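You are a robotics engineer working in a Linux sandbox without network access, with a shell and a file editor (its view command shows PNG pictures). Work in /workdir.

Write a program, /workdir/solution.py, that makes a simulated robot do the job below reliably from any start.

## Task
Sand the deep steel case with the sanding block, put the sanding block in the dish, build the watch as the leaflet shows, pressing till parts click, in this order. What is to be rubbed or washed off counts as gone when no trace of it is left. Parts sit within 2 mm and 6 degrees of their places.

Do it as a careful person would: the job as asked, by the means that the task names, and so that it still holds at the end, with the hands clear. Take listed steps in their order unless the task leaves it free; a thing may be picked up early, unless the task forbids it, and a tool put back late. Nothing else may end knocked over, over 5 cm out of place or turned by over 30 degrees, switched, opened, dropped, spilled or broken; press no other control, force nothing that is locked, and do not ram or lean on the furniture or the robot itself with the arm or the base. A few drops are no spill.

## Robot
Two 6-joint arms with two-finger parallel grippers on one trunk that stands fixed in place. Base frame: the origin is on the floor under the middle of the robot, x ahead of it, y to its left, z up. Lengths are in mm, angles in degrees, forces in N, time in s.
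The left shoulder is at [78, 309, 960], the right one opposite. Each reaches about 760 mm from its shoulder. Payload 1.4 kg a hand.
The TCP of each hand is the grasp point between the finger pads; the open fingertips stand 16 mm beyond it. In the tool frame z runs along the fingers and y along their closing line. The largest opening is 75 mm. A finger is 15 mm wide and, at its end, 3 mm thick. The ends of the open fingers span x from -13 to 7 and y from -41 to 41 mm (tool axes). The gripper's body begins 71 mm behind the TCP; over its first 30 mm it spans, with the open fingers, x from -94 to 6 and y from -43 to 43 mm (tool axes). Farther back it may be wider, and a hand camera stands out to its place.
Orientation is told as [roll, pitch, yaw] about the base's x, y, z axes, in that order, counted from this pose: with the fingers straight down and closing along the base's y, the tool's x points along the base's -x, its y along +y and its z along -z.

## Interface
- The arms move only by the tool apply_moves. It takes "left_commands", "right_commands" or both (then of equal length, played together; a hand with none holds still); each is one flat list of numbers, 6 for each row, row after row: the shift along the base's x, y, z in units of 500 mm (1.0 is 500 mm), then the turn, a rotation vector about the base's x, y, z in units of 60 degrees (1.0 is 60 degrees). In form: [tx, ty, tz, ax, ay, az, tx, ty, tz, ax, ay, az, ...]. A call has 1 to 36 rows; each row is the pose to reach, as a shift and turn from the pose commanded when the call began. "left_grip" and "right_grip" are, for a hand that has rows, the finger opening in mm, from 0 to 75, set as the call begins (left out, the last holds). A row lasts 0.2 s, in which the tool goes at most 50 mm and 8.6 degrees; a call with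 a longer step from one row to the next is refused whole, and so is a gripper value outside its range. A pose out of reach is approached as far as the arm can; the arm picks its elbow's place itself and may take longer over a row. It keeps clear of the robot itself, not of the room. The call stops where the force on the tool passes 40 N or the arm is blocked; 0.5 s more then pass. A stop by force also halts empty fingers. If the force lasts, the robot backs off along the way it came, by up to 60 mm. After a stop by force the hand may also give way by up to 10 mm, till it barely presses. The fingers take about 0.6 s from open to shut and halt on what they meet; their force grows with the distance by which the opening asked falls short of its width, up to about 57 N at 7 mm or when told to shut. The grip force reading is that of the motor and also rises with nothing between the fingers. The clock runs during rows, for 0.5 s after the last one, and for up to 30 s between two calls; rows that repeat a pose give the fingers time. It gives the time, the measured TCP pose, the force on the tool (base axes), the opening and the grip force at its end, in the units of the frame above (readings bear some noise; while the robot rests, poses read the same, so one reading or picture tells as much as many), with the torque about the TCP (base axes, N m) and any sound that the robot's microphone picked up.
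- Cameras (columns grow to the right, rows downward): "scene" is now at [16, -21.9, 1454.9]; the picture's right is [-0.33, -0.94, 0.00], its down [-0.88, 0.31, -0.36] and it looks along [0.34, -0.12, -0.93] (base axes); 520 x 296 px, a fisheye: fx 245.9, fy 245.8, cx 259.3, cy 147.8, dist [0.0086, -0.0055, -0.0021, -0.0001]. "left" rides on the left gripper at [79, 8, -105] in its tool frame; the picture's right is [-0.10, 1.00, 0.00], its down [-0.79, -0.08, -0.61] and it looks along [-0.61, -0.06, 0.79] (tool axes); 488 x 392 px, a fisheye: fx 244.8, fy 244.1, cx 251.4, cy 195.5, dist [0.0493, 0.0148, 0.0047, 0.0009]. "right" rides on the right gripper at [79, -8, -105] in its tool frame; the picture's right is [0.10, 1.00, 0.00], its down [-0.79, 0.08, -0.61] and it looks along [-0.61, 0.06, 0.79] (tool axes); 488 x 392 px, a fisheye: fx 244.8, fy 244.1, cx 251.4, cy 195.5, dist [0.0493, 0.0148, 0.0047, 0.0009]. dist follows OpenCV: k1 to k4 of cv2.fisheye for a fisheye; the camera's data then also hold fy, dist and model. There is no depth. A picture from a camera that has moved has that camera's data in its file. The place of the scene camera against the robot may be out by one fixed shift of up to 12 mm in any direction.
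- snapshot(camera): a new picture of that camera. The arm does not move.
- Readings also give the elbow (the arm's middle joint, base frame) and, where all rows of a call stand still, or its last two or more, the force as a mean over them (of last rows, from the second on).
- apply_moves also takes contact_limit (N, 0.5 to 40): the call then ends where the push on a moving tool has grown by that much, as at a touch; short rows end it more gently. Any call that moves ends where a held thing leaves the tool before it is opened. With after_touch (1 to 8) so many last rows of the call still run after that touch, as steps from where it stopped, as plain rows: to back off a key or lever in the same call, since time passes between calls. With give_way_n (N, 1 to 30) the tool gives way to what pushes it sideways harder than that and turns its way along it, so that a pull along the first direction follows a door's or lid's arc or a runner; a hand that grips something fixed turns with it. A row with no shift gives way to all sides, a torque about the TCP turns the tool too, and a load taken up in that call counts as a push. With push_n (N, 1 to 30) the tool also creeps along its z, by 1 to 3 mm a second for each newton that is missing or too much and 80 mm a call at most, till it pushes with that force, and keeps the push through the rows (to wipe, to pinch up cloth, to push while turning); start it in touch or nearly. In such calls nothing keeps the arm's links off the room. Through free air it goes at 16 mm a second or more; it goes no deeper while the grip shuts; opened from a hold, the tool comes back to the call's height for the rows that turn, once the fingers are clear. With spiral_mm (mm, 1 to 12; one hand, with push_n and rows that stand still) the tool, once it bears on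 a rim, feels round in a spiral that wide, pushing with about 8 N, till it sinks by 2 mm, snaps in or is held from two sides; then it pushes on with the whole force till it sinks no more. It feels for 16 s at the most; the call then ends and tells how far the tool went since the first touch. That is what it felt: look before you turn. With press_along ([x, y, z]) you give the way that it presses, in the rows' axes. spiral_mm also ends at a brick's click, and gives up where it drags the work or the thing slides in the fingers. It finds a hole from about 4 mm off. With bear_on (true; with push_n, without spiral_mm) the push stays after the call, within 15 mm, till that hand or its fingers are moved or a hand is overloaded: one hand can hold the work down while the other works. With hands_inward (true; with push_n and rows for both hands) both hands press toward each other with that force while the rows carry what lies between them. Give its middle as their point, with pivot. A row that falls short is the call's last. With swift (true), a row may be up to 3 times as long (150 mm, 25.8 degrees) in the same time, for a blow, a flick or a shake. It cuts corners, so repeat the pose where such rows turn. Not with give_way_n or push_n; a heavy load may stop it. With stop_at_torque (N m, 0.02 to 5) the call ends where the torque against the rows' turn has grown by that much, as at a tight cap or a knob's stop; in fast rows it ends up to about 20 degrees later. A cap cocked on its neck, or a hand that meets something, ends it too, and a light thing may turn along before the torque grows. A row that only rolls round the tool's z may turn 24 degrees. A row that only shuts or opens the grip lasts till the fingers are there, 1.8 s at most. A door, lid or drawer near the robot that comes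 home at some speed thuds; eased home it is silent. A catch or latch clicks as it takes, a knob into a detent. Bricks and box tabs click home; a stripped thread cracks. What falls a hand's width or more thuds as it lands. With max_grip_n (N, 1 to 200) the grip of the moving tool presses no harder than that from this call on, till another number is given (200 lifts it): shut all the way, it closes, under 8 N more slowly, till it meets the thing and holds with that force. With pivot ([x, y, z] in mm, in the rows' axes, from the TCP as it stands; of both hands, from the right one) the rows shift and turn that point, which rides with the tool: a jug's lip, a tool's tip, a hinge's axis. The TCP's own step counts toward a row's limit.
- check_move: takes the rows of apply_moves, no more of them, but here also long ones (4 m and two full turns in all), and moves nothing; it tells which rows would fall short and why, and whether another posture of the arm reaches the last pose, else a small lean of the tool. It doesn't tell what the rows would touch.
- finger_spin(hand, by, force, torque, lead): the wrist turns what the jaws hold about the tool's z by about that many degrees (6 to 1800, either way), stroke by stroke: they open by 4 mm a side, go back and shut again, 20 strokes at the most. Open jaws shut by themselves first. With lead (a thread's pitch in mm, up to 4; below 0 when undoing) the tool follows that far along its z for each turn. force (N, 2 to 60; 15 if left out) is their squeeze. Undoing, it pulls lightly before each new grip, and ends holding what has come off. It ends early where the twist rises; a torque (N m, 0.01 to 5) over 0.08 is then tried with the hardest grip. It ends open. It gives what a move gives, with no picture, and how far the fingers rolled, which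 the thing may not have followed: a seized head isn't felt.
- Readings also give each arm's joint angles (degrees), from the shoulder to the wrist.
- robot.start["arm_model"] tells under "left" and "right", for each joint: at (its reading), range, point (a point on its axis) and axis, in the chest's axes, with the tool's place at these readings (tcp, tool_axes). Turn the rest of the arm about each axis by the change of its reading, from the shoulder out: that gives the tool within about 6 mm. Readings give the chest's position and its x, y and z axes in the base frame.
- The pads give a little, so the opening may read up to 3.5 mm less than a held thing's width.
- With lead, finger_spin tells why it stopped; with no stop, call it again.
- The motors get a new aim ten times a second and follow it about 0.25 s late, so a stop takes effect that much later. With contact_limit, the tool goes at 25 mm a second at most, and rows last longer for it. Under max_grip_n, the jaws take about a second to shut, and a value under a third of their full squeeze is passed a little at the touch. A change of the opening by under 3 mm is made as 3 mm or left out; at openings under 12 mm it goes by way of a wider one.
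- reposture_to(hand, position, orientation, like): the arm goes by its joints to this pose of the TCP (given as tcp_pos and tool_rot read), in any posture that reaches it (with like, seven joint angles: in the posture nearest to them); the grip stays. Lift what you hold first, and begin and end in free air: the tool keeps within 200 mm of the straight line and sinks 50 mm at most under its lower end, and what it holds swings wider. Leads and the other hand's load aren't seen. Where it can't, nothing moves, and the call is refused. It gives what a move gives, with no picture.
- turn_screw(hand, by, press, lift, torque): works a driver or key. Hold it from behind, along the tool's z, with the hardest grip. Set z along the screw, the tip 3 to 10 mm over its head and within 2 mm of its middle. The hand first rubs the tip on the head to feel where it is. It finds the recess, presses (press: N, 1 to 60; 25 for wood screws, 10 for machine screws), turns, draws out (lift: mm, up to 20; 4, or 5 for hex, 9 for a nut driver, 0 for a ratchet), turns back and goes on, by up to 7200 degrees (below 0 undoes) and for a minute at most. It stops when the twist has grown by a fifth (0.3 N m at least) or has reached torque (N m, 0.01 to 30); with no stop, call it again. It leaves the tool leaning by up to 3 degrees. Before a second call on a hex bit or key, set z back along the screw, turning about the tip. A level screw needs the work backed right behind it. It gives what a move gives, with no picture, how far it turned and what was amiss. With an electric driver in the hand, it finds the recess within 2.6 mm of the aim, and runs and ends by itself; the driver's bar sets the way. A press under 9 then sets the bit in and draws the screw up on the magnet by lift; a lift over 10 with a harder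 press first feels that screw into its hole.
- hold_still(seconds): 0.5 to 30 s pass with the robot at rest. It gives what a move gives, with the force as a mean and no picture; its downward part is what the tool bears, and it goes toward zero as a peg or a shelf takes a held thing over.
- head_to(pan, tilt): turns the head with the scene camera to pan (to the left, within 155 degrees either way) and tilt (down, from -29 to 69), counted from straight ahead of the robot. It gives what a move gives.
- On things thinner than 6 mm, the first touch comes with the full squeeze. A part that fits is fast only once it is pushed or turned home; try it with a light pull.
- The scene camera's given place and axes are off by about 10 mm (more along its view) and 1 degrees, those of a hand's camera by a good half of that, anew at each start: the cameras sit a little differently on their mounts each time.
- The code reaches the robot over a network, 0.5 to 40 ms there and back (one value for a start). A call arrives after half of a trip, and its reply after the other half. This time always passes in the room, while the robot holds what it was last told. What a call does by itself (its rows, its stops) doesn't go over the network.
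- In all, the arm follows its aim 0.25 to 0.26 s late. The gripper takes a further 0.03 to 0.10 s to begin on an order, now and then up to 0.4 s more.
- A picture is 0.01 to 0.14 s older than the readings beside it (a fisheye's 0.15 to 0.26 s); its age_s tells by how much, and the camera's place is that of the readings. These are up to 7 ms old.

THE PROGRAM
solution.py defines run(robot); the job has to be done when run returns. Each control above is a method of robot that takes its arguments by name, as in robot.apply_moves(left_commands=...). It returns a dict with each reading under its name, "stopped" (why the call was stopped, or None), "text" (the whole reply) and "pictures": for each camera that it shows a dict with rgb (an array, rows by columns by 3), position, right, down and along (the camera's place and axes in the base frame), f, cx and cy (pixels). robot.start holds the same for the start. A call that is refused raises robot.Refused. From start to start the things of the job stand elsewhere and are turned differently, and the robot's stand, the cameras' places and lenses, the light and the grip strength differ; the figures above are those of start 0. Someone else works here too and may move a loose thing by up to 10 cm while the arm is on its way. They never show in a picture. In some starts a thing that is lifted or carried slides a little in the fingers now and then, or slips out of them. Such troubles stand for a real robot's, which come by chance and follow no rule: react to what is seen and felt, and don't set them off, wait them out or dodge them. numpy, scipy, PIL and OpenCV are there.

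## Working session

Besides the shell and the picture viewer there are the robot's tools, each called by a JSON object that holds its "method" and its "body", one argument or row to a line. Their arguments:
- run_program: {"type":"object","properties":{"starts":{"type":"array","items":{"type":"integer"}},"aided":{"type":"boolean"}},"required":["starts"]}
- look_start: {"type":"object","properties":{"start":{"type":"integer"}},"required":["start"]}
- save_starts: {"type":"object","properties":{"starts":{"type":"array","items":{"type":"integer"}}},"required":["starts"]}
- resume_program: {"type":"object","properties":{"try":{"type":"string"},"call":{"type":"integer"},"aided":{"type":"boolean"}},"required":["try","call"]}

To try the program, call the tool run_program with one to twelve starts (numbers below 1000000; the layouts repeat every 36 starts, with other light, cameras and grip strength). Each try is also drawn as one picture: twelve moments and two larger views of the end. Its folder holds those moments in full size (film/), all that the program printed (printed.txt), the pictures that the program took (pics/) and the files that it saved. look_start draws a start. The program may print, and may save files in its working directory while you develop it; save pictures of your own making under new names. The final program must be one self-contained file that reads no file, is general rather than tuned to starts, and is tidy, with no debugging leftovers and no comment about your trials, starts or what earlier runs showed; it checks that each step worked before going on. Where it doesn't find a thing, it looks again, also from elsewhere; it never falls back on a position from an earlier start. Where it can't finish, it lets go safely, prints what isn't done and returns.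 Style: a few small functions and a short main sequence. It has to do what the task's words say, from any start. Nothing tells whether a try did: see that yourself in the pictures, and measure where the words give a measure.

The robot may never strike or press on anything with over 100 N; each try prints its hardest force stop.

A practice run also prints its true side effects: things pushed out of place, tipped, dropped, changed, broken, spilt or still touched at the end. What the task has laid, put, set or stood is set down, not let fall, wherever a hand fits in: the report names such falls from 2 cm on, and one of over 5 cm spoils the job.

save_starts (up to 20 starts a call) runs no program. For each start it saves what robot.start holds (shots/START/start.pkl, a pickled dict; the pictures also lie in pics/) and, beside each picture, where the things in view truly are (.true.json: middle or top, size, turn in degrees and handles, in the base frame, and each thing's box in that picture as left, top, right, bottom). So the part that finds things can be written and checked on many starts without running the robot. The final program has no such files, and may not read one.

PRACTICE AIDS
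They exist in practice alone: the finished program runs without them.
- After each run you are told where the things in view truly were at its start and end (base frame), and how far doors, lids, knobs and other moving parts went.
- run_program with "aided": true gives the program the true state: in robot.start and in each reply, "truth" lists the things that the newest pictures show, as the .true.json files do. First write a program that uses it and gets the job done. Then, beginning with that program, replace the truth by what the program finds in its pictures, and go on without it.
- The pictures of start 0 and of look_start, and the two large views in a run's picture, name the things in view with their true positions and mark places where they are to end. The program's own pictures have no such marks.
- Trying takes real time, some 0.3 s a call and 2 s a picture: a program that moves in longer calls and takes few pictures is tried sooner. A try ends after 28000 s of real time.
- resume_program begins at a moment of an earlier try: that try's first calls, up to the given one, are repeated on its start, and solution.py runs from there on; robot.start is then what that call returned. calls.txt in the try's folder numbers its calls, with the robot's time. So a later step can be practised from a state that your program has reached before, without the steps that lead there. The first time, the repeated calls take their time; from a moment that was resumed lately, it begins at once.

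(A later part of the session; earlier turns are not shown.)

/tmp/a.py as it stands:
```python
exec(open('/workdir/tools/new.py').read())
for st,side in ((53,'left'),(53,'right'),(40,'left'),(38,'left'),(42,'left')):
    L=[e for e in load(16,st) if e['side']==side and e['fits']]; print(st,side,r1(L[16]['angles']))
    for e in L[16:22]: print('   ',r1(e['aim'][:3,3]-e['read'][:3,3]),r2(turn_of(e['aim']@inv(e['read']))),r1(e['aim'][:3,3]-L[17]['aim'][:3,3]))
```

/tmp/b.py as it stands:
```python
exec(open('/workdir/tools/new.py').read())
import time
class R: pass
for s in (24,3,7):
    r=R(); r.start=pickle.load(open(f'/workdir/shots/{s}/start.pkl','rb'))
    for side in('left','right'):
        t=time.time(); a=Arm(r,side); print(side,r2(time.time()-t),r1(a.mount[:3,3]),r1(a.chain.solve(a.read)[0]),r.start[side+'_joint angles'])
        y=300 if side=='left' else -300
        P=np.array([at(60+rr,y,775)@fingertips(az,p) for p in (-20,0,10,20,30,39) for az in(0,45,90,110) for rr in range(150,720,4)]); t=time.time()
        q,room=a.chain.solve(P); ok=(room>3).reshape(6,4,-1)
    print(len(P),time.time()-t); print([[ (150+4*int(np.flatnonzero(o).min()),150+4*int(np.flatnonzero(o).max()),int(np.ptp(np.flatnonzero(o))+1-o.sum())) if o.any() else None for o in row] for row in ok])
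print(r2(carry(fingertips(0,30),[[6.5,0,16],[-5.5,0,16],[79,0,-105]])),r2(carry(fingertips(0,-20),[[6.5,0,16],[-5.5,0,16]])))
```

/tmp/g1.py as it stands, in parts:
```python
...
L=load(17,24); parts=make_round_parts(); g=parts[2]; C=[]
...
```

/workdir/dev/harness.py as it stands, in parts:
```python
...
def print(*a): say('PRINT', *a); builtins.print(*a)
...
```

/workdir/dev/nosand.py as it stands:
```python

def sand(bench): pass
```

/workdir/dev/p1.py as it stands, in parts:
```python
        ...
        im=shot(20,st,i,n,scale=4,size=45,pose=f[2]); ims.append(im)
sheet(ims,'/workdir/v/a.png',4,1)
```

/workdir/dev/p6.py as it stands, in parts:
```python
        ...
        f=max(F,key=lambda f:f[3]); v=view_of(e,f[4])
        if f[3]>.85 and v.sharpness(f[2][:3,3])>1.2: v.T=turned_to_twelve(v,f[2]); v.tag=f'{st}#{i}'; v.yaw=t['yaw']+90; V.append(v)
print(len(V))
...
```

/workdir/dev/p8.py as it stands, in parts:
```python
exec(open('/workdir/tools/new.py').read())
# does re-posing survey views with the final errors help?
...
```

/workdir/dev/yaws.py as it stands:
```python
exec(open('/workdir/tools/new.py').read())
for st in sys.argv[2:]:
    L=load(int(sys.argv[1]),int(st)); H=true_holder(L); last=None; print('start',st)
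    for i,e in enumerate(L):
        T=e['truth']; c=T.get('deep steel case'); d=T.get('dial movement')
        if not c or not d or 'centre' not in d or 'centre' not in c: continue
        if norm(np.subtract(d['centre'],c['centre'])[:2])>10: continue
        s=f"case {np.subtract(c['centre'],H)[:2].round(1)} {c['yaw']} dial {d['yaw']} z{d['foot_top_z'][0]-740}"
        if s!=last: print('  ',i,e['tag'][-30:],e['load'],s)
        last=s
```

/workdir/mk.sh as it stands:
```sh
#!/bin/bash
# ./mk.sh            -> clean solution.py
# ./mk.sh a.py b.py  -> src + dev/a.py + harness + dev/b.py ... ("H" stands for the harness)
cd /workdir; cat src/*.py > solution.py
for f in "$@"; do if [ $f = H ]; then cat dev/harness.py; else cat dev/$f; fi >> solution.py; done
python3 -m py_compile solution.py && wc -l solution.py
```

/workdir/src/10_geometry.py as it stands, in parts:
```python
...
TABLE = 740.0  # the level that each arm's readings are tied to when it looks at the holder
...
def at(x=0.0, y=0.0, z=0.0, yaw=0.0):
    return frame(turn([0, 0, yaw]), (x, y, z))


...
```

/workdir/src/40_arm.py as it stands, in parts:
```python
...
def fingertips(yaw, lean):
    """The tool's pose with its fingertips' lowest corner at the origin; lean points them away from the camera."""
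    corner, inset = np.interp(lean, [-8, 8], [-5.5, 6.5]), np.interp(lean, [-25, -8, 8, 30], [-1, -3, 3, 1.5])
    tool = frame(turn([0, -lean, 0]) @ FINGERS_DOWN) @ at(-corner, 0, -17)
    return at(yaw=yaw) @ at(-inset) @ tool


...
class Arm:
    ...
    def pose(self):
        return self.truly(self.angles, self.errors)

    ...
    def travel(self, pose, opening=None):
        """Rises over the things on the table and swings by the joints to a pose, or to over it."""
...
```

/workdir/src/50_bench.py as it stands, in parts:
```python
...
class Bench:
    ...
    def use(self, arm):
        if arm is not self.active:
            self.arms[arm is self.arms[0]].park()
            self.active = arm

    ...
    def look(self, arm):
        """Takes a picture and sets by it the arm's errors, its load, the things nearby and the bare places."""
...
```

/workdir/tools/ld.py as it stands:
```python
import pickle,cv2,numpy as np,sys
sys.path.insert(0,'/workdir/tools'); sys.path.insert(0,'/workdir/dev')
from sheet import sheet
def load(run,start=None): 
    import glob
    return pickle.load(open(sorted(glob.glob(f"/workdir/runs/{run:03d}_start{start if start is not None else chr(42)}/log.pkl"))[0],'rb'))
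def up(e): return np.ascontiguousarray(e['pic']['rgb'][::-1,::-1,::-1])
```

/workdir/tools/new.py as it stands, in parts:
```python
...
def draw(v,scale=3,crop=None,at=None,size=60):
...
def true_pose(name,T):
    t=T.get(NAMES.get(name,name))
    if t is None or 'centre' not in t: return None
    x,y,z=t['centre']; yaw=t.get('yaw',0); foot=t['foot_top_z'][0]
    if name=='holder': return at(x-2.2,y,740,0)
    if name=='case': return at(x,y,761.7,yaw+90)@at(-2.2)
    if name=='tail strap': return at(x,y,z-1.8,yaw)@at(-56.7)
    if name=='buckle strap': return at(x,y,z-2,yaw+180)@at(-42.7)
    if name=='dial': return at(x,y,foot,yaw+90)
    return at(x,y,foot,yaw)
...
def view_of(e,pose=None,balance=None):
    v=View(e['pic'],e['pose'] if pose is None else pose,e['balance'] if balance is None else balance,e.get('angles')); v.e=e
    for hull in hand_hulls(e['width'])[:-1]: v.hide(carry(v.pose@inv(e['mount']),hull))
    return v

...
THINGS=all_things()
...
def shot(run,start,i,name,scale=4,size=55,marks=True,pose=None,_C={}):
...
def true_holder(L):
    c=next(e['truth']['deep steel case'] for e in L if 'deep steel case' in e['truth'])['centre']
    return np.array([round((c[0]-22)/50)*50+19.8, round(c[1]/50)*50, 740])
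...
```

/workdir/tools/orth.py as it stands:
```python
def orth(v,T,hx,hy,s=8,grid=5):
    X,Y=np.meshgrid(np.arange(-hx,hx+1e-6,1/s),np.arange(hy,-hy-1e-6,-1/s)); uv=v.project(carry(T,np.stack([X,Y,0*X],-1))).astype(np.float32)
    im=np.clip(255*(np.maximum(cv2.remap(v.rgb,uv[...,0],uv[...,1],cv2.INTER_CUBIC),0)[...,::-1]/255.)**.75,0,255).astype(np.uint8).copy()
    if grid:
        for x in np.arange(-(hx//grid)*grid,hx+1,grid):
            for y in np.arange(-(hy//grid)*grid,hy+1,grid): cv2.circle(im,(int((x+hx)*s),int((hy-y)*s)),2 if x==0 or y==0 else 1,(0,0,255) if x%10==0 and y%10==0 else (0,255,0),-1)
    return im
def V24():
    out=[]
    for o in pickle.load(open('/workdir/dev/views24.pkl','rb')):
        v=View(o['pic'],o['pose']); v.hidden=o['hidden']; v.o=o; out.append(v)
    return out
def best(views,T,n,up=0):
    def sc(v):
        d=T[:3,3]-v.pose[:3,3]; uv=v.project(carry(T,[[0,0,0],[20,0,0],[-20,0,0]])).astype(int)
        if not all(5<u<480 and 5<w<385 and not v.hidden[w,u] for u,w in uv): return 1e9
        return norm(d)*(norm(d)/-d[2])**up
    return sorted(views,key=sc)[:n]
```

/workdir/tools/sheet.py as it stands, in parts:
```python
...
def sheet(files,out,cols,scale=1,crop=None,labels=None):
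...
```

{"method": "run_program", "body": {
  "starts": [24,15,12],
  "aided": true
}}

```text
start 24: the program ran to its end; ended at 882 s after 473 calls; force stops 0; side effects: none; picture: runs/021_start24/film.png
truly, at the start (base frame, mm): sanding block middle [349.0, 115.0, 751.0], turned -127.0 degrees; deep steel case middle [472.0, 100.0, 768.0], turned -90.0 degrees; dish top [480.0, -125.0, 744.0], turned -90.0 degrees; movement ring middle [416.0, 302.0, 759.0], turned -120.0 degrees; dial movement middle [381.0, 241.0, 760.0], turned 170.0 degrees; domed watch glass middle [367.0, 330.0, 759.0], turned -120.0 degrees; fluted bezel middle [332.0, 269.0, 760.0], turned -120.0 degrees; buckle strap middle [321.0, -181.0, 742.0], turned 14.0 degrees; tail strap middle [347.0, -25.0, 759.0], turned -92.0 degrees; strap rest middle [325.0, -25.0, 748.0], turned -92.0 degrees; watch parts board middle [374.0, 285.0, 749.0], turned -120.0 degrees; dish middle [480.0, -125.0, 747.0], turned -90.0 degrees; watch leaflet middle [655.0, 77.0, 873.0], turned -94.0 degrees; red tin middle [390.0, -345.0, 752.0], turned -80.0 degrees
truly, at the end (base frame, mm): sanding block middle [480.0, -123.0, 755.0], turned 124.0 degrees; deep steel case middle [468.0, 99.0, 768.0], turned 118.0 degrees; dish top [480.0, -125.0, 744.0], turned -90.0 degrees; dial movement middle [469.0, 100.0, 768.0], turned 118.0 degrees; domed watch glass middle [470.0, 100.0, 774.0], turned 85.0 degrees; fluted bezel middle [470.0, 100.0, 775.0], turned -92.0 degrees; buckle strap middle [451.0, 172.0, 748.0], turned -88.0 degrees; tail strap middle [347.0, -25.0, 759.0], turned -92.0 degrees; parcel box left front ear middle [369.0, -442.0, 741.0], turned to -0.0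 degrees (shut 90.0, open 0.0); red tin middle [390.0, -345.0, 752.0], turned -80.0 degrees; parcel box inner wall middle [321.0, -570.0, 741.0], turned to 0.0 degrees (shut 90.0, open 0.0); watch parts board middle [373.0, 285.0, 749.0], turned -120.0 degrees; parcel box wall top middle [346.0, -570.0, 741.0], turned to -0.0 degrees (shut 90.0, open 0.0); parcel box front wall middle [371.0, -570.0, 741.0], turned to -0.0 degrees (shut 90.0, open 0.0); parcel box left side middle [461.0, -442.0, 741.0], turned to 0.0 degrees (shut 90.0, open 0.0); strap carton middle [510.0, -350.0, 749.0], turned -6.0 degrees
truly, parts that move: parcel box left front ear turns from 90 (shut) to 0 (open) degrees: -0 at the start, -0 to -0 on the way, -0 at the end; parcel box left side turns from 90 (shut) to 0 (open) degrees: 0 at the start, 0 to 0 on the way, 0 at the end; parcel box inner wall turns from 90 (shut) to 0 (open) degrees: 0 at the start, 0 to 0 on the way, 0 at the end; parcel box wall top turns from 90 (shut) to 0 (open) degrees: -0 at the start, -0 to -0 on the way, -0 at the end; parcel box front wall turns from 90 (shut) to 0 (open) degrees: -0 at the start, -0 to -0 on the way, -0 at the end
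trying again: the glass is not in its seat
trying again: the bezel is not in its seat
trying again: the buckle strap is not in its seat
trying again: the buckle strap is not in its seat
trying again: the buckle strap is not in its seat
trying again: the buckle strap is not in its seat
trying again: the buckle strap is not in its seat
the buckle strap is not in its seat; not done: fitting the buckle strap, fitting the tail strap

start 15: the program ran to its end; ended at 1596 s after 528 calls; force stops 0; side effects: ww case tipped; picture: runs/021_start15/film.png
truly, at the start (base frame, mm): sanding block middle [324.0, -31.0, 751.0], turned 71.0 degrees; deep steel case middle [472.0, 50.0, 768.0], turned -90.0 degrees; dish top [480.0, -175.0, 744.0], turned -90.0 degrees; movement ring middle [485.0, 259.0, 759.0], turned -93.0 degrees; dial movement middle [481.0, 189.0, 760.0], turned -163.0 degrees; domed watch glass middle [429.0, 262.0, 759.0], turned -93.0 degrees; fluted bezel middle [425.0, 192.0, 760.0], turned -93.0 degrees; buckle strap middle [372.0, 36.0, 742.0], turned 164.0 degrees; tail strap middle [373.0, -201.0, 759.0], turned -79.0 degrees; strap rest middle [351.0, -207.0, 748.0], turned -79.0 degrees; watch parts board middle [455.0, 226.0, 749.0], turned -93.0 degrees; dish middle [480.0, -175.0, 747.0], turned -90.0 degrees; watch leaflet middle [642.0, 79.0, 873.0], turned -87.0 degrees; red tin middle [390.0, -395.0, 752.0], turned -80.0 degrees; strap carton middle [510.0, -400.0, 749.0], turned -6.0 degrees; parcel box left front ear middle [368.0, -492.0, 741.0], turned to -0.0 degrees (shut 90.0, open 0.0)
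truly, at the end (base frame, mm): 
truly, parts that move: parcel box left front ear turns from 90 (shut) to 0 (open) degrees: -0 at the start, -0 to -0 on the way, -0 at the end; parcel box left side turns from 90 (shut) to 0 (open) degrees: 0 at the start, 0 to 0 on the way, 0 at the end; parcel box inner wall turns from 90 (shut) to 0 (open) degrees: 0 at the start, 0 to 0 on the way, 0 at the end; parcel box wall top turns from 90 (shut) to 0 (open) degrees: -0 at the start, -0 to -0 on the way, -0 at the end; parcel box front wall turns from 90 (shut) to 0 (open) degrees: -0 at the start, -0 to -0 on the way, -0 at the end; parcel box left back ear turns from 90 (shut) to 0 (open) degrees: 0 at the start, 0 to 0 on the way, 0 at the end
trying again: the buckle strap did not click
trying again: the buckle strap does not stay where it was seen
trying again: the buckle strap does not stay where it was seen
trying again: the buckle strap does not stay where it was seen
trying again: the buckle strap does not stay where it was seen
the buckle strap does not stay where it was seen; not done: fitting the buckle strap, fitting the tail strap

start 12: the program ran to its end; ended at 486 s after 238 calls; force stops 0; side effects: none; picture: runs/021_start12/film.png
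truly, at the start (base frame, mm): sanding block middle [324.0, -40.0, 751.0], turned 22.0 degrees; deep steel case middle [472.0, 0.0, 768.0], turned -90.0 degrees; dish top [480.0, -225.0, 744.0], turned -90.0 degrees; movement ring middle [487.0, 216.0, 759.0], turned -98.0 degrees; dial movement middle [477.0, 146.0, 760.0], turned -168.0 degrees; domed watch glass middle [432.0, 224.0, 759.0], turned -98.0 degrees; fluted bezel middle [422.0, 154.0, 760.0], turned -98.0 degrees; buckle strap middle [305.0, -131.0, 759.0], turned -32.0 degrees; tail strap middle [362.0, -152.0, 759.0], turned -79.0 degrees; strap rest middle [341.0, -157.0, 748.0], turned -79.0 degrees; watch parts board middle [455.0, 185.0, 749.0], turned -98.0 degrees; dish middle [480.0, -225.0, 747.0], turned -90.0 degrees
truly, at the end (base frame, mm): sanding block middle [476.0, -227.0, 755.0], turned 30.0 degrees; deep steel case middle [471.0, 0.0, 768.0], turned -88.0 degrees; dish top [480.0, -225.0, 744.0], turned -90.0 degrees; dial movement middle [469.0, 0.0, 768.0], turned -86.0 degrees; domed watch glass middle [469.0, 0.0, 774.0], turned -99.0 degrees; fluted bezel middle [469.0, 0.0, 775.0], turned -96.0 degrees; buckle strap middle [305.0, -131.0, 759.0], turned -32.0 degrees; tail strap middle [362.0, -152.0, 759.0], turned -79.0 degrees; red tin middle [390.0, -445.0, 752.0], turned -80.0 degrees; parcel box left front ear middle [368.0, -542.0, 741.0], turned to -0.0 degrees (shut 90.0, open 0.0); parcel box left side middle [461.0, -542.0, 741.0], turned to 0.0 degrees (shut 90.0, open 0.0); strap carton middle [510.0, -450.0, 749.0], turned -6.0 degrees; parcel box inner wall middle [321.0, -670.0, 741.0], turned to 0.0 degrees (shut 90.0, open 0.0); parcel box wall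 top middle [346.0, -670.0, 741.0], turned to -0.0 degrees (shut 90.0, open 0.0); parcel box front wall middle [371.0, -670.0, 741.0], turned to -0.0 degrees (shut 90.0, open 0.0); strap rest middle [341.0, -157.0, 748.0], turned -79.0 degrees
truly, parts that move: parcel box left front ear turns from 90 (shut) to 0 (open) degrees: -0 at the start, -0 to -0 on the way, -0 at the end; parcel box left side turns from 90 (shut) to 0 (open) degrees: 0 at the start, 0 to 0 on the way, 0 at the end; parcel box inner wall turns from 90 (shut) to 0 (open) degrees: 0 at the start, 0 to 0 on the way, 0 at the end; parcel box wall top turns from 90 (shut) to 0 (open) degrees: -0 at the start, -0 to -0 on the way, -0 at the end; parcel box front wall turns from 90 (shut) to 0 (open) degrees: -0 at the start, -0 to -0 on the way, -0 at the end; parcel box left back ear turns from 90 (shut) to 0 (open) degrees: 0 at the start, 0 to 0 on the way, 0 at the end
trying again: the glass is not in its seat
trying again: no hold on the buckle strap serves
trying again: no hold on the buckle strap serves
trying again: no hold on the buckle strap serves
trying again: no hold on the buckle strap serves
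trying again: no hold on the buckle strap serves
no hold on the buckle strap serves; not done: fitting the buckle strap, fitting the tail strap
```

```bash
cd /workdir && python3 dev/yaws.py 21 24 | head -30; ./lg 21 24 '> land left case (0 0 11.3' 45 1 'route\|arrive'; echo; ./lg 21 15 '> fit_strap' 50 1 'route'
```

```text
start 24
   28 drop_in/lay_on_case/land dial case [2.2 0. ] -90.0 dial -90.0 z47.0
   29 rop_in/lay_on_case/land/settle dial case [2.2 0. ] -90.0 dial -90.0 z31.0
   30 drop_in/lay_on_case None case [2.2 0. ] -90.0 dial -91.0 z24.0
   35 ick_in/lay_on_case/land/settle glass case [2.2 0. ] -89.0 dial -91.0 z25.0
   36 ick_in/lay_on_case/land/settle glass case [2.2 0. ] -88.0 dial -89.0 z25.0
   37 ick_in/lay_on_case/land/settle glass case [1.2 0. ] -88.0 dial -89.0 z24.0
   38 ick_in/lay_on_case/land/settle glass case [3.2 1. ] -90.0 dial -91.0 z24.0
   39 ick_in/lay_on_case/land/settle glass case [1.2 0. ] -88.0 dial -89.0 z25.0
   40 click_in/lay_on_case None case [ 2.2 -1. ] -88.0 dial -89.0 z24.0
   45 lick_in/lay_on_case/fetch/take glass case [2.2 0. ] -88.0 dial -89.0 z40.0
   46 click_in/lay_on_case/land glass case [-0.8  0. ] 122.0 dial 121.0 z34.0
   47 ick_in/lay_on_case/land/settle glass case [-1.8  0. ] 122.0 dial 121.0 z26.0
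   48 click_in/lay_on_case None case [-1.8  0. ] 120.0 dial 120.0 z24.0
   50 click_in/press/settle None case [-1.8  0. ] 119.0 dial 120.0 z24.0
   57 ick_in/lay_on_case/land/settle bezel case [-1.8 -1. ] 119.0 dial 118.0 z24.0
   62 /lay_on_case/fetch/take/settle None case [-2.8 -1. ] 119.0 dial 118.0 z24.0
   63 /lay_on_case/fetch/take/settle None case [-2.8 -1. ] 120.0 dial 119.0 z24.0
   64 lick_in/lay_on_case/fetch/take bezel case [-2.8 -1. ] 119.0 dial 119.0 z24.0
   68 click_in/lay_on_case None case [-1.8 -1. ] 119.0 dial 119.0 z24.0
   71 fit_strap/look_at None case [-2.8 -1. ] 119.0 dial 119.0 z24.0
   77 ick_in/lay_on_case/land/settle buckle strap case [-1.8 -1. ] 118.0 dial 118.0 z24.0
   97 ick_in/lay_on_case/land/settle buckle strap case [-1.8 -1. ] 119.0 dial 118.0 z24.0
   106 ick_in/lay_on_case/land/settle buckle strap case [-1.8 -1. ] 118.0 dial 118.0 z24.0

 380.1 > fit_strap buckle strap @178
 382.7 look #52 left (1.9 -19.7 75.6 y-89.2 t8.0) holder 0.95 shift [1.3 -0.2 -1.4]
 382.7 case (0 0 21.7 y1 t0.0) T[3 1 22..33 y-89 t0] E[-1 -1 -0.4 0.0d]
 382.7 > click_in buckle strap [0 2 2 4 4] [(6 0 3.6 y0 t0.0) (8 0 3.6 y0 t0.0) (11 0 3.6 y0 t0.0)] 0 @180
 382.7 > take buckle strap [0 2 2 4 4] None @180
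 390.1 detect buckle strap ok #53 0.71 q 0.82 next [] (-137.1 -3.4 -0.2 y-15.6 t0.8) T[-98 -14 0..4 y164 t0] E[1.8 -0.9 -0.8 0.4d]
 390.1 look #53 left (-95.3 -16.2 43.7 y-14.8 t1.6) holder 0.85 shift [0 0 0]
 390.1 detect buckle strap any ok #53 0.71 q 0.82 next [0.49] (-137.1 -3.4 -0.2 y-15.6 t0.8) T[-98 -14 0..4 y164 t0] E[1.8 -0.9 -0.8 0.4d]
 395.2 arrive [-0.3 0.4 1] F [-1.8, 0.6, 1.1]
 395.2 detect buckle strap ok #54 0.70 q 0.86 next [] (-135.2 -2.8 0.4 y-15.5 t0.2) T[-98 -14 0..4 y164 t0] E[3.8 -0.2 0.2 0.5d]
 395.2 look #54 left (-91.9 -15.8 2.7 y-15.8 t1.1) holder 0.63 shift [0 0 0]
 399.1 arrive [-0.2 -1 0.4] F [0.5, -0.5, 1.2]
 399.1 detect buckle strap ok #55 0.70 q 0.85 next [] (-135.3 -2.9 0.2 y-15.5 t0.2) T[-98 -14 0..4 y164 t0] E[3.6 -0.3 0.2 0.5d]
 399.1 look #55 left (-89.8 -16.5 3.1 y-15.6 t2.0) holder 0.67 shift [0 0 0]
 405 look #56 left (-92.8 -14.5 10.4 y-15.7 t1.0) holder 0.77 shift [0 0 0] | load q 0.85 d [-0.2 -1.7 -0.1][-0.4 0.1 0.1] at (-139.1 -1.7 9.5 y-15.5 t1.0) T[-102 -13 7..13 y164 t1] E[3.9 -0.2 0.7 0.5
 405 > land left case (0 22.8 0 y90 t0.0) 0.70 @192
 414 look #57 left (-2.5 70 46.6 y90.3 t2.3) holder 0.76 shift [-0.1 0 0.6] | load q 0.63 d [-1.8 0.1 0.2][0 0 -0.3] at (-2.1 20.3 44.7 y90.2 t0.5) T[-3 63 45..51 y-90 t2] E[0.6 0 -1 0.2d]
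 417.5 arrive [0.4 -0.9 0.7] F [1.1, -0.1, 1.6]
 421.1 arrive [-0.7 -0.7 1] F [-2.0, 0.9, 1.0]
 424.4 arrive [1.2 -1.4 4.1] F [-1.2, 1.5, 2.1]
 424.4 look #58 left (0.3 73.5 27.5 y91.4 t1.9) holder 0.64 shift [0.5 1.8 1.7] | load q 0.66 d [-0.7 -0.1 0][-0.1 -0.8 0.2] at (1.7 23.1 26 y91.4 t0.8) T[0 67 25..32 y-89 t3] E[0.5 -1.2 -0.4 0.4d]
 427.9 arrive [-0.4 -0.7 5.2] F [-0.5, 0.0, 2.2]
 427.9 look #59 left (-2.8 71.9 26.4 y90.7 t0.8) holder 0.70 shift [-0.7 -1.5 0.1] | load q 0.65 d [-0.3 -0.1 0.1][-0.2 0.3 0.1] at (-1.9 21.2 25.9 y90.9 t0.5) T[-3 66 23..32 y-89 t4] E[0.3 -2.1 0.5 -
 431.7 arrive [-0.2 -0.9 3.1] F [0.9, -1.2, 2.4]
 431.7 look #60 left (-2 73.1 24.1 y90.9 t1.0) holder 0.70 shift [-0.3 -0.4 -0.1] | load q 0.66 d [-0.2 0.2 0.2][-0.3 -0.6 -0.2] at (-1.1 22.1 23.7 y90.9 t0.3) T[-2 67 21..29 y-89 t2] E[0.1 -2.2 0.9 -
 431.7 > let_go left @208
 436.2 detect buckle strap ok #61 0.46 q 0.59 next [] (-0.6 24 21.7 y91.7 t0.0) T[-2 67 22..28 y-89 t1] E[-0.1 -0.3 -1.3 0.7d]
 436.2 look #61 left (-3.7 74.4 38.4 y91 t1.6) holder 0.74 shift [0.6 -0.1 -0.9]
 436.2 > press buckle strap [(6 0 3.6 y0 t0.0) (8 0 3.6 y0 t0.0) (11 0 3.6 y0 t0.0)] 0 @212
 441 look #62 left (1.1 37.4 50 y62.3 t7.7) holder 0.89 shift [0.1 -0.2 1.6]
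 444.5 arrive [0.4 -0.6 4.9] F [-2.0, 1.4, 2.9]
 444.5 look #63 left (-0.4 36.1 30.5 y61.4 t8.2) holder 0.90 shift [-1.6 -1.2 -0.1]
 448.4 arrive [-0.1 -0.4 4.6] F [-3.2, 0.5, 3.8]
 448.4 look #64 left (0.5 38.2 30.4 y61.8 t8.2) holder 0.88 shift [0 0.5 0.1]
 455 TEXT ['stopped in row 2 (left hand): the arm was blocked (hand on something outside); the commanded pose is now the measured one'] [-0.6, 0.5, 2.2] width 0.0
 457.1 < press False
 457.1 ! click_in Trouble('the buckle strap did not click')
 457.1 ! fit_strap Trouble('the buckle strap did not click')
 457.1 PRINT trying again: the buckle strap did not click
 457.1 > fit_strap buckle strap @228
 469.6 look #65 left (-2.2 -14 62.8 y-89.8 t8.3) holder 0.97 shift [1.4 1 -3.1]
 469.6 case (0 0 21.7 y9.5 t0.0) 
 469.6 > click_in buckle strap [0 2 2 4 4] [(6 0 3.6 y0 t0.0) (8 0 3.6 y0 t0.0) (11 0 3.6 y0 t0.0)] 0 @232
 469.6 > take buckle strap [0 2 2 4 4] None @232
 473.2 detect buckle strap NO #66 0.19 q 0.34 next [] (-1.6 27.4 23.8 y91.5 t24.7) 
 473.2 look #66 left (-6.2 40.2 42.3 y-90.2 t11.5) holder 0.93 shift [0 -0.5 -1.4]
 473.2 detect buckle strap any NO #66 0.39 q 0.51 next [0.38] (-91.4 -12.9 1.3 y142.8 t0.7) 
 473.2 > search buckle strap @234
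 481.9 look #67 left (-18.8 57.8 124.2 y-0.7 t8.1) holder 0.92 shift [0.3 -0.2 2.3]
 481.9 detect parts board any ok #67 0.90 q 1.00 next [0.39] (-15.4 176.5 -1.3 y87.2 t1.2) tail: invalid number of lines: ‘+’
```

```bash
cd /workdir && cat > dev/pv.py <<'E'
# pv.py RUN START thing scale size cols i j k ... : crops round the case (thing '-' = no marks)
exec(open('/workdir/tools/new.py').read())
run,st,name,scale,size,cols=int(sys.argv[1]),int(sys.argv[2]),sys.argv[3],float(sys.argv[4]),int(sys.argv[5]),int(sys.argv[6]); L=load(run,st); ims=[]
for i in map(int,sys.argv[7:]):
    e=L[i]
    if name in THINGS and any(f[0]==name for f in e['fits']): im=shot(run,st,i,name,scale,size)
    else:
        v=view_of(e); im=draw(v,scale,at=v.pose@inv(e['mount'])@at(z=16) if name=='tip' else e['things']['case']@at(0,float(name[1:] or 0) if name[0]=='-' else 0,8),size=size); cv2.putText(im,f'{st}#{i}',(3,14),0,.5,(0,0,255),1)
    ims.append(im)
sheet(ims,'/workdir/v/a.png',cols,1)
E
python3 dev/pv.py 21 15 -25 3 80 3 58 60 61 62 64 65; ./lg 21 24 'let_go left' 12 4; ./lg 21 24 'let_go left' 4 6;  ./lg 21 12 'let_go left' 4 3
```

```text
 371.2 > let_go left @164
 375.6 detect glass ok #48 0.54 q 0.67 next [] (0.6 0.6 33 y-149.8 t0.0) T[0 1 33..38 y85 t0] E[0.4 -0.4 -0.4]
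 375.6 look #48 left (-0.2 -4.9 53.9 y-105 t8.3) holder 0.81 shift [0.7 -0.2 -0.4]
 375.6 > press glass [(0 0 5 y0 t0.0)] 8 @168
 379.8 look #49 left (0.5 -4.1 50.1 y-60.5 t7.9) holder 0.79 shift [-1.4 -0.6 2.2]
 383 arrive [0.6 -0.4 3] F [0.6, -0.1, 1.9]
 383 look #50 left (3.6 -0.7 41.8 y-59.5 t7.9) holder 0.77 shift [0.7 1.9 0.4]
 386.6 arrive [-0.1 -0.9 3.5] F [6.0, -2.8, 2.6]
 386.6 look #51 left (2.1 -2.5 41.8 y-59.7 t7.9) holder 0.77 shift [0.2 0.5 -0.1]
 390.9 TEXT ['heard: snap'] [0.7, -0.5, 23.3] width 7.2
 394 < press True
 394 STEP 9 @181
 485.2 > let_go left @241
 489.6 detect bezel ok #68 0.62 q 0.72 next [] (-0.2 0.2 32.6 y30.1 t0.1) T[0 0 32..39 y-91 t0] E[-0.4 0.2 0.1]
 489.6 look #68 left (-0.1 -2 52.8 y-29.7 t8.2) holder 0.89 shift [-0.5 0.1 -0.3]
 489.6 > press bezel [(0 0 6.8 y0 t0.0)] 39 @245
 289.3 > let_go left @110
 293.7 detect glass ok #34 0.58 q 0.69 next [] (1.4 -1.6 31 y0.2 t0.1) T[0 0 33..38 y-98 t0] E[1.2 -1.6 -2.4]
 293.7 look #34 left (0.7 -1.9 57.3 y-45.1 t8.3) holder 0.86 shift [-0.8 -0.1 -0.2]
 293.7 ! click_in Trouble('the glass is not in its seat')
```

View /workdir/v/a.png

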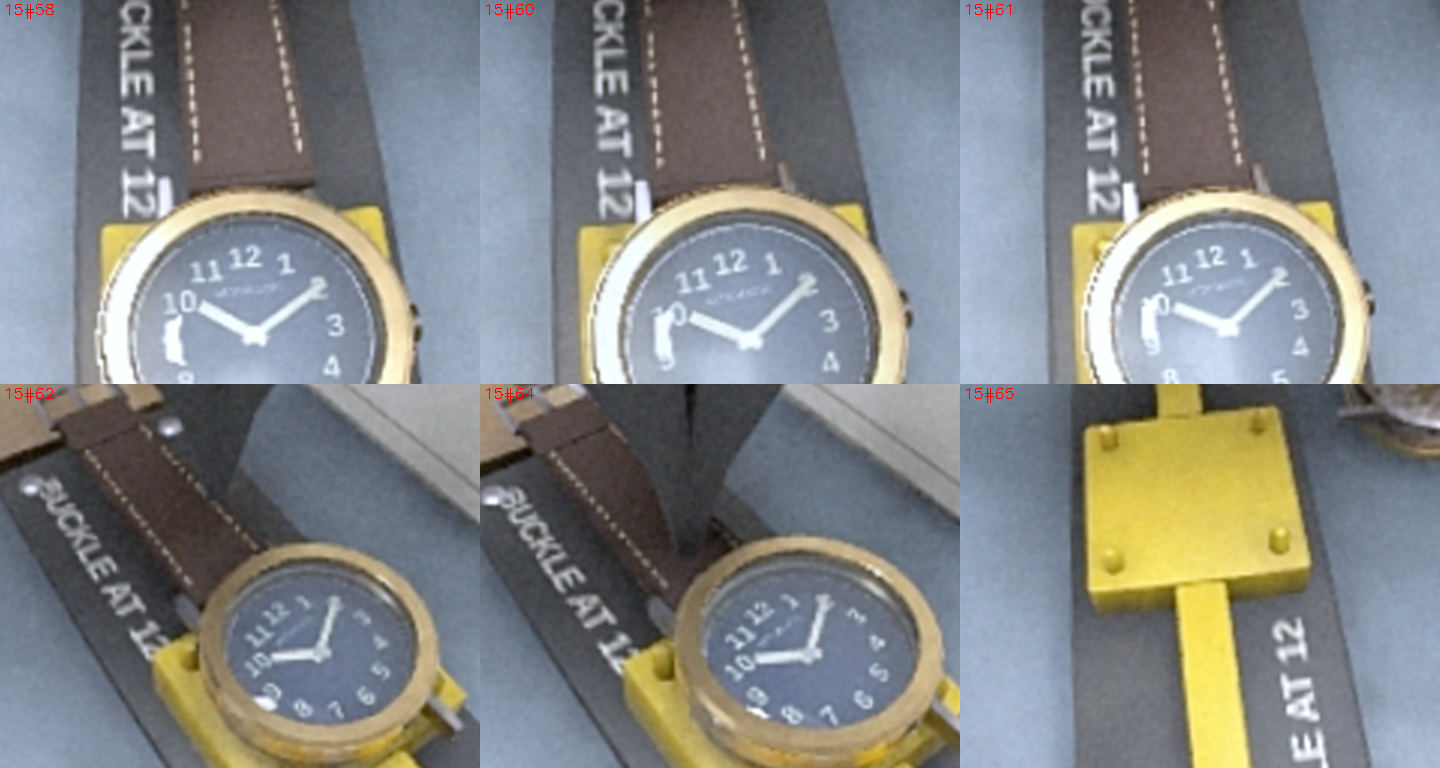

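```bash
cd /workdir && cat runs/021_start15/printed.txt | head -3; sed -n '212,230p' runs/021_start15/calls.txt; python3 - <<'E'
exec(open('/workdir/tools/new.py').read())
L=load(21,15); H=true_holder(L)
for i in (52,60,61,62,63,64,65,66,67):
    for n in ('buckle strap','deep steel case','fluted bezel'):
        t=L[i]['truth'].get(n)
        if t: print(i,n,np.subtract(t['centre'],H).round(1),t.get('yaw'),t.get('tilt'),np.subtract(t['foot_top_z'],740))
sheet([up(L[65]),up(L[67])],'v/a.png',2,1.6)
E
```

```text
trying again: the buckle strap did not click
trying again: the buckle strap does not stay where it was seen
trying again: the buckle strap does not stay where it was seen
212 436.3 s snapshot
213 437.6 s apply_moves
214 441.0 s apply_moves
215 441.1 s snapshot
216 443.0 s apply_moves
217 444.5 s apply_moves
218 444.6 s snapshot
219 446.9 s apply_moves
220 448.4 s apply_moves
221 448.4 s snapshot
222 450.3 s apply_moves
223 451.8 s apply_moves
224 453.0 s apply_moves
225 453.9 s apply_moves
226 455.0 s apply_moves
227 455.7 s apply_moves
228 457.1 s apply_moves
229 458.5 s apply_moves
230 466.2 s apply_moves
52 buckle strap [-97.8 -14.    2. ] 164.0 0 [0. 4.]
52 deep steel case [ 3.2  1.  28. ] -89.0 0 [22. 33.]
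52 fluted bezel [ 0.2  1.  35. ] -92.0 0 [31. 38.]
60 buckle strap [-1.8 67.  25. ] -89.0 2 [21. 29.]
60 deep steel case [ 3.2  1.  28. ] -86.0 0 [22. 33.]
60 fluted bezel [ 0.2  0.  35. ] -89.0 0 [31. 38.]
61 buckle strap [-1.8 67.  25. ] -89.0 1 [22. 28.]
61 deep steel case [ 3.2  1.  28. ] -86.0 0 [22. 33.]
61 fluted bezel [ 0.2  0.  35. ] -89.0 0 [31. 38.]
62 buckle strap [-1.8 67.  25. ] -89.0 1 [22. 28.]
62 deep steel case [ 3.2  1.  28. ] -86.0 0 [22. 33.]
62 fluted bezel [ 0.2  0.  35. ] -89.0 0 [31. 38.]
63 buckle strap [-1.8 66.  25. ] -89.0 3 [21. 28.]
63 deep steel case [ 3.2  0.  28. ] -86.0 0 [22. 34.]
63 fluted bezel [ 0.2  0.  35. ] -90.0 0 [31. 38.]
64 buckle strap [-1.8 67.  25. ] -89.0 2 [22. 28.]
64 deep steel case [ 3.2  0.  28. ] -86.0 1 [22. 34.]
64 fluted bezel [ 0.2  0.  35. ] -90.0 1 [31. 39.]
```

View /workdir/v/a.png

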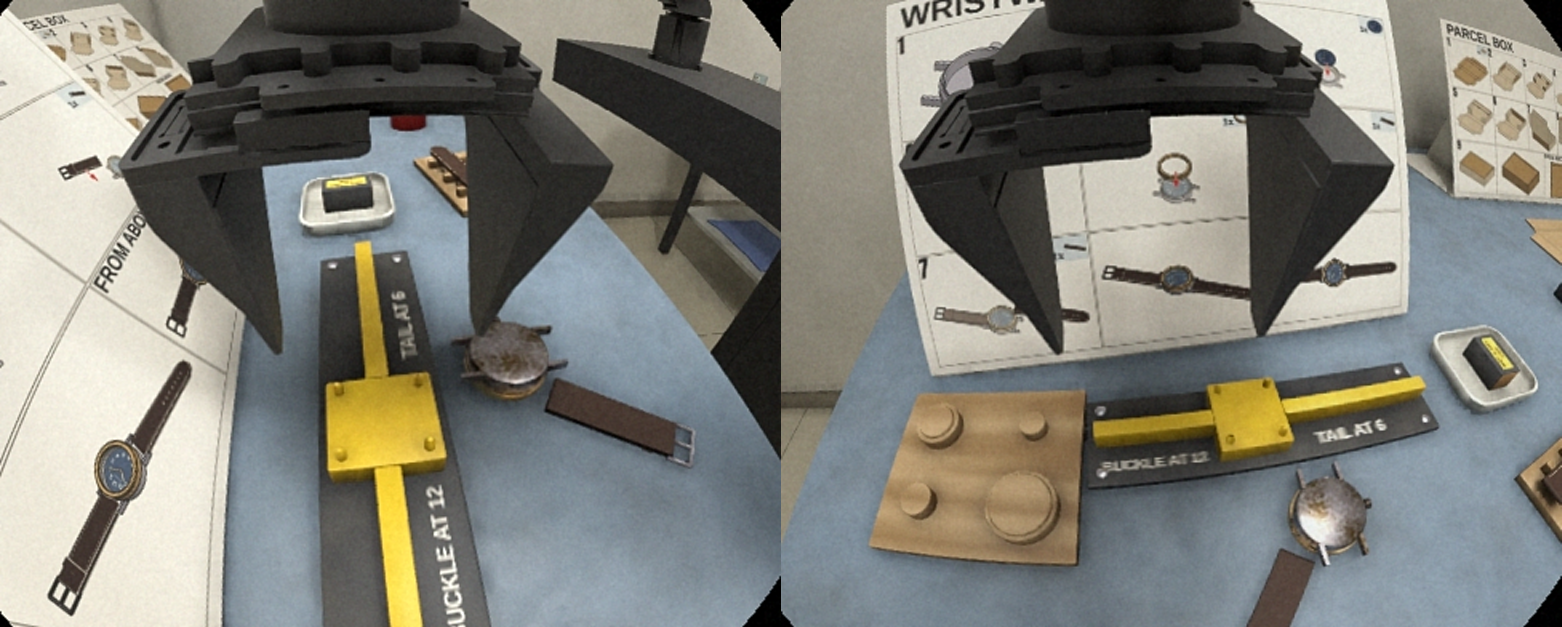

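```bash
cd /workdir && cat > dev/x1.py <<'E'
def experiment(b):
    arm=b.arms[0]; b.use(arm)
    for y,z,lean,x in ((170,90,30,500),(-20,150,39,520),(60,110,35,510)):
        arm.travel(at(x,y,TABLE+z)@fingertips(0,lean),75); b.look(arm)
def fit_strap(b,s): experiment(b)
E
./mk.sh nosand.py x1.py H && ./rs 21 15 10 10
```

```text
1521 solution.py
try 021_start15 call 178
```

{"method": "resume_program", "body": {
  "try": "021_start15",
  "call": 178,
  "aided": true
}}

```text
start 15: the program ran to its end; ended at 411 s after 9 calls; force stops 0; side effects: none; picture: runs/022_start15/film.png
truly, at the start (base frame, mm): sanding block middle [324.0, -31.0, 751.0], turned 71.0 degrees; deep steel case middle [472.0, 50.0, 768.0], turned -90.0 degrees; dish top [480.0, -175.0, 744.0], turned -90.0 degrees; movement ring middle [485.0, 259.0, 759.0], turned -93.0 degrees; dial movement middle [481.0, 189.0, 760.0], turned -163.0 degrees; domed watch glass middle [429.0, 262.0, 759.0], turned -93.0 degrees; fluted bezel middle [425.0, 192.0, 760.0], turned -93.0 degrees; buckle strap middle [372.0, 36.0, 742.0], turned 164.0 degrees; tail strap middle [373.0, -201.0, 759.0], turned -79.0 degrees; strap rest middle [351.0, -207.0, 748.0], turned -79.0 degrees; watch parts board middle [455.0, 226.0, 749.0], turned -93.0 degrees; dish middle [480.0, -175.0, 747.0], turned -90.0 degrees; watch leaflet middle [642.0, 79.0, 873.0], turned -87.0 degrees; red tin middle [390.0, -395.0, 752.0], turned -80.0 degrees; strap carton middle [510.0, -400.0, 749.0], turned -6.0 degrees; parcel box left front ear middle [368.0, -492.0, 741.0], turned to -0.0 degrees (shut 90.0, open 0.0)
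truly, at the end (base frame, mm): sanding block middle [478.0, -176.0, 755.0], turned 0.0 degrees; deep steel case middle [473.0, 51.0, 768.0], turned -89.0 degrees; dish top [480.0, -175.0, 744.0], turned -90.0 degrees; dial movement middle [471.0, 51.0, 768.0], turned -89.0 degrees; domed watch glass middle [470.0, 51.0, 774.0], turned -40.0 degrees; fluted bezel middle [470.0, 51.0, 775.0], turned -92.0 degrees; buckle strap middle [372.0, 36.0, 742.0], turned 164.0 degrees; tail strap middle [373.0, -201.0, 759.0], turned -79.0 degrees; red tin middle [390.0, -395.0, 752.0], turned -80.0 degrees; parcel box left front ear middle [368.0, -492.0, 741.0], turned to -0.0 degrees (shut 90.0, open 0.0); parcel box inner wall middle [321.0, -620.0, 741.0], turned to 0.0 degrees (shut 90.0, open 0.0); parcel box left side middle [461.0, -492.0, 741.0], turned to 0.0 degrees (shut 90.0, open 0.0); parcel box wall top middle [346.0, -620.0, 741.0], turned to -0.0 degrees (shut 90.0, open 0.0); parcel box front wall middle [371.0, -620.0, 741.0], turned to -0.0 degrees (shut 90.0, open 0.0); strap rest middle [351.0, -207.0, 748.0], turned -79.0 degrees; strap carton middle [510.0, -400.0, 749.0], turned -6.0 degrees
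truly, parts that move: parcel box left front ear turns from 90 (shut) to 0 (open) degrees: -0 at the start, -0 to -0 on the way, -0 at the end; parcel box left side turns from 90 (shut) to 0 (open) degrees: 0 at the start, 0 to 0 on the way, 0 at the end; parcel box inner wall turns from 90 (shut) to 0 (open) degrees: 0 at the start, 0 to 0 on the way, 0 at the end; parcel box wall top turns from 90 (shut) to 0 (open) degrees: -0 at the start, -0 to -0 on the way, -0 at the end; parcel box front wall turns from 90 (shut) to 0 (open) degrees: -0 at the start, -0 to -0 on the way, -0 at the end; parcel box left back ear turns from 90 (shut) to 0 (open) degrees: 0 at the start, 0 to 0 on the way, 0 at the end
```

```bash
cd /workdir && python3 - <<'E'
exec(open('/workdir/tools/new.py').read())
L=load(22,15)
sheet([up(e) for e in L],'v/a.png',3,1.1)
E
```

```text
(no output)
```

View /workdir/v/a.png

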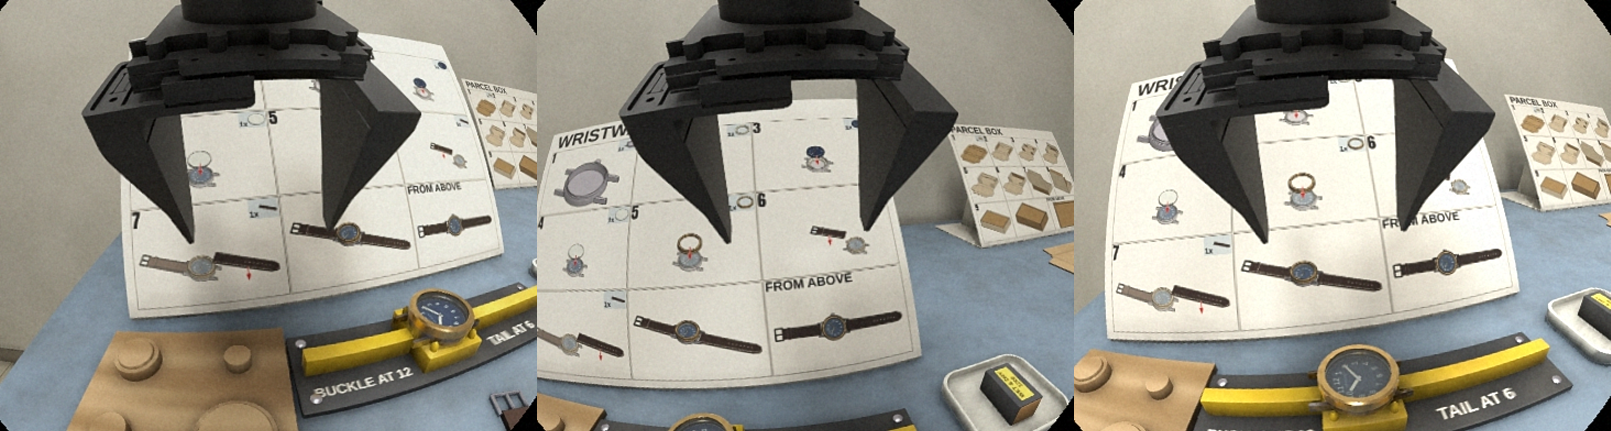

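```bash
cd /workdir && python3 dev/pv.py 21 15 'buckle strap' 3 95 3 55 56 57 58 60 61
```

```text
(no output)
```

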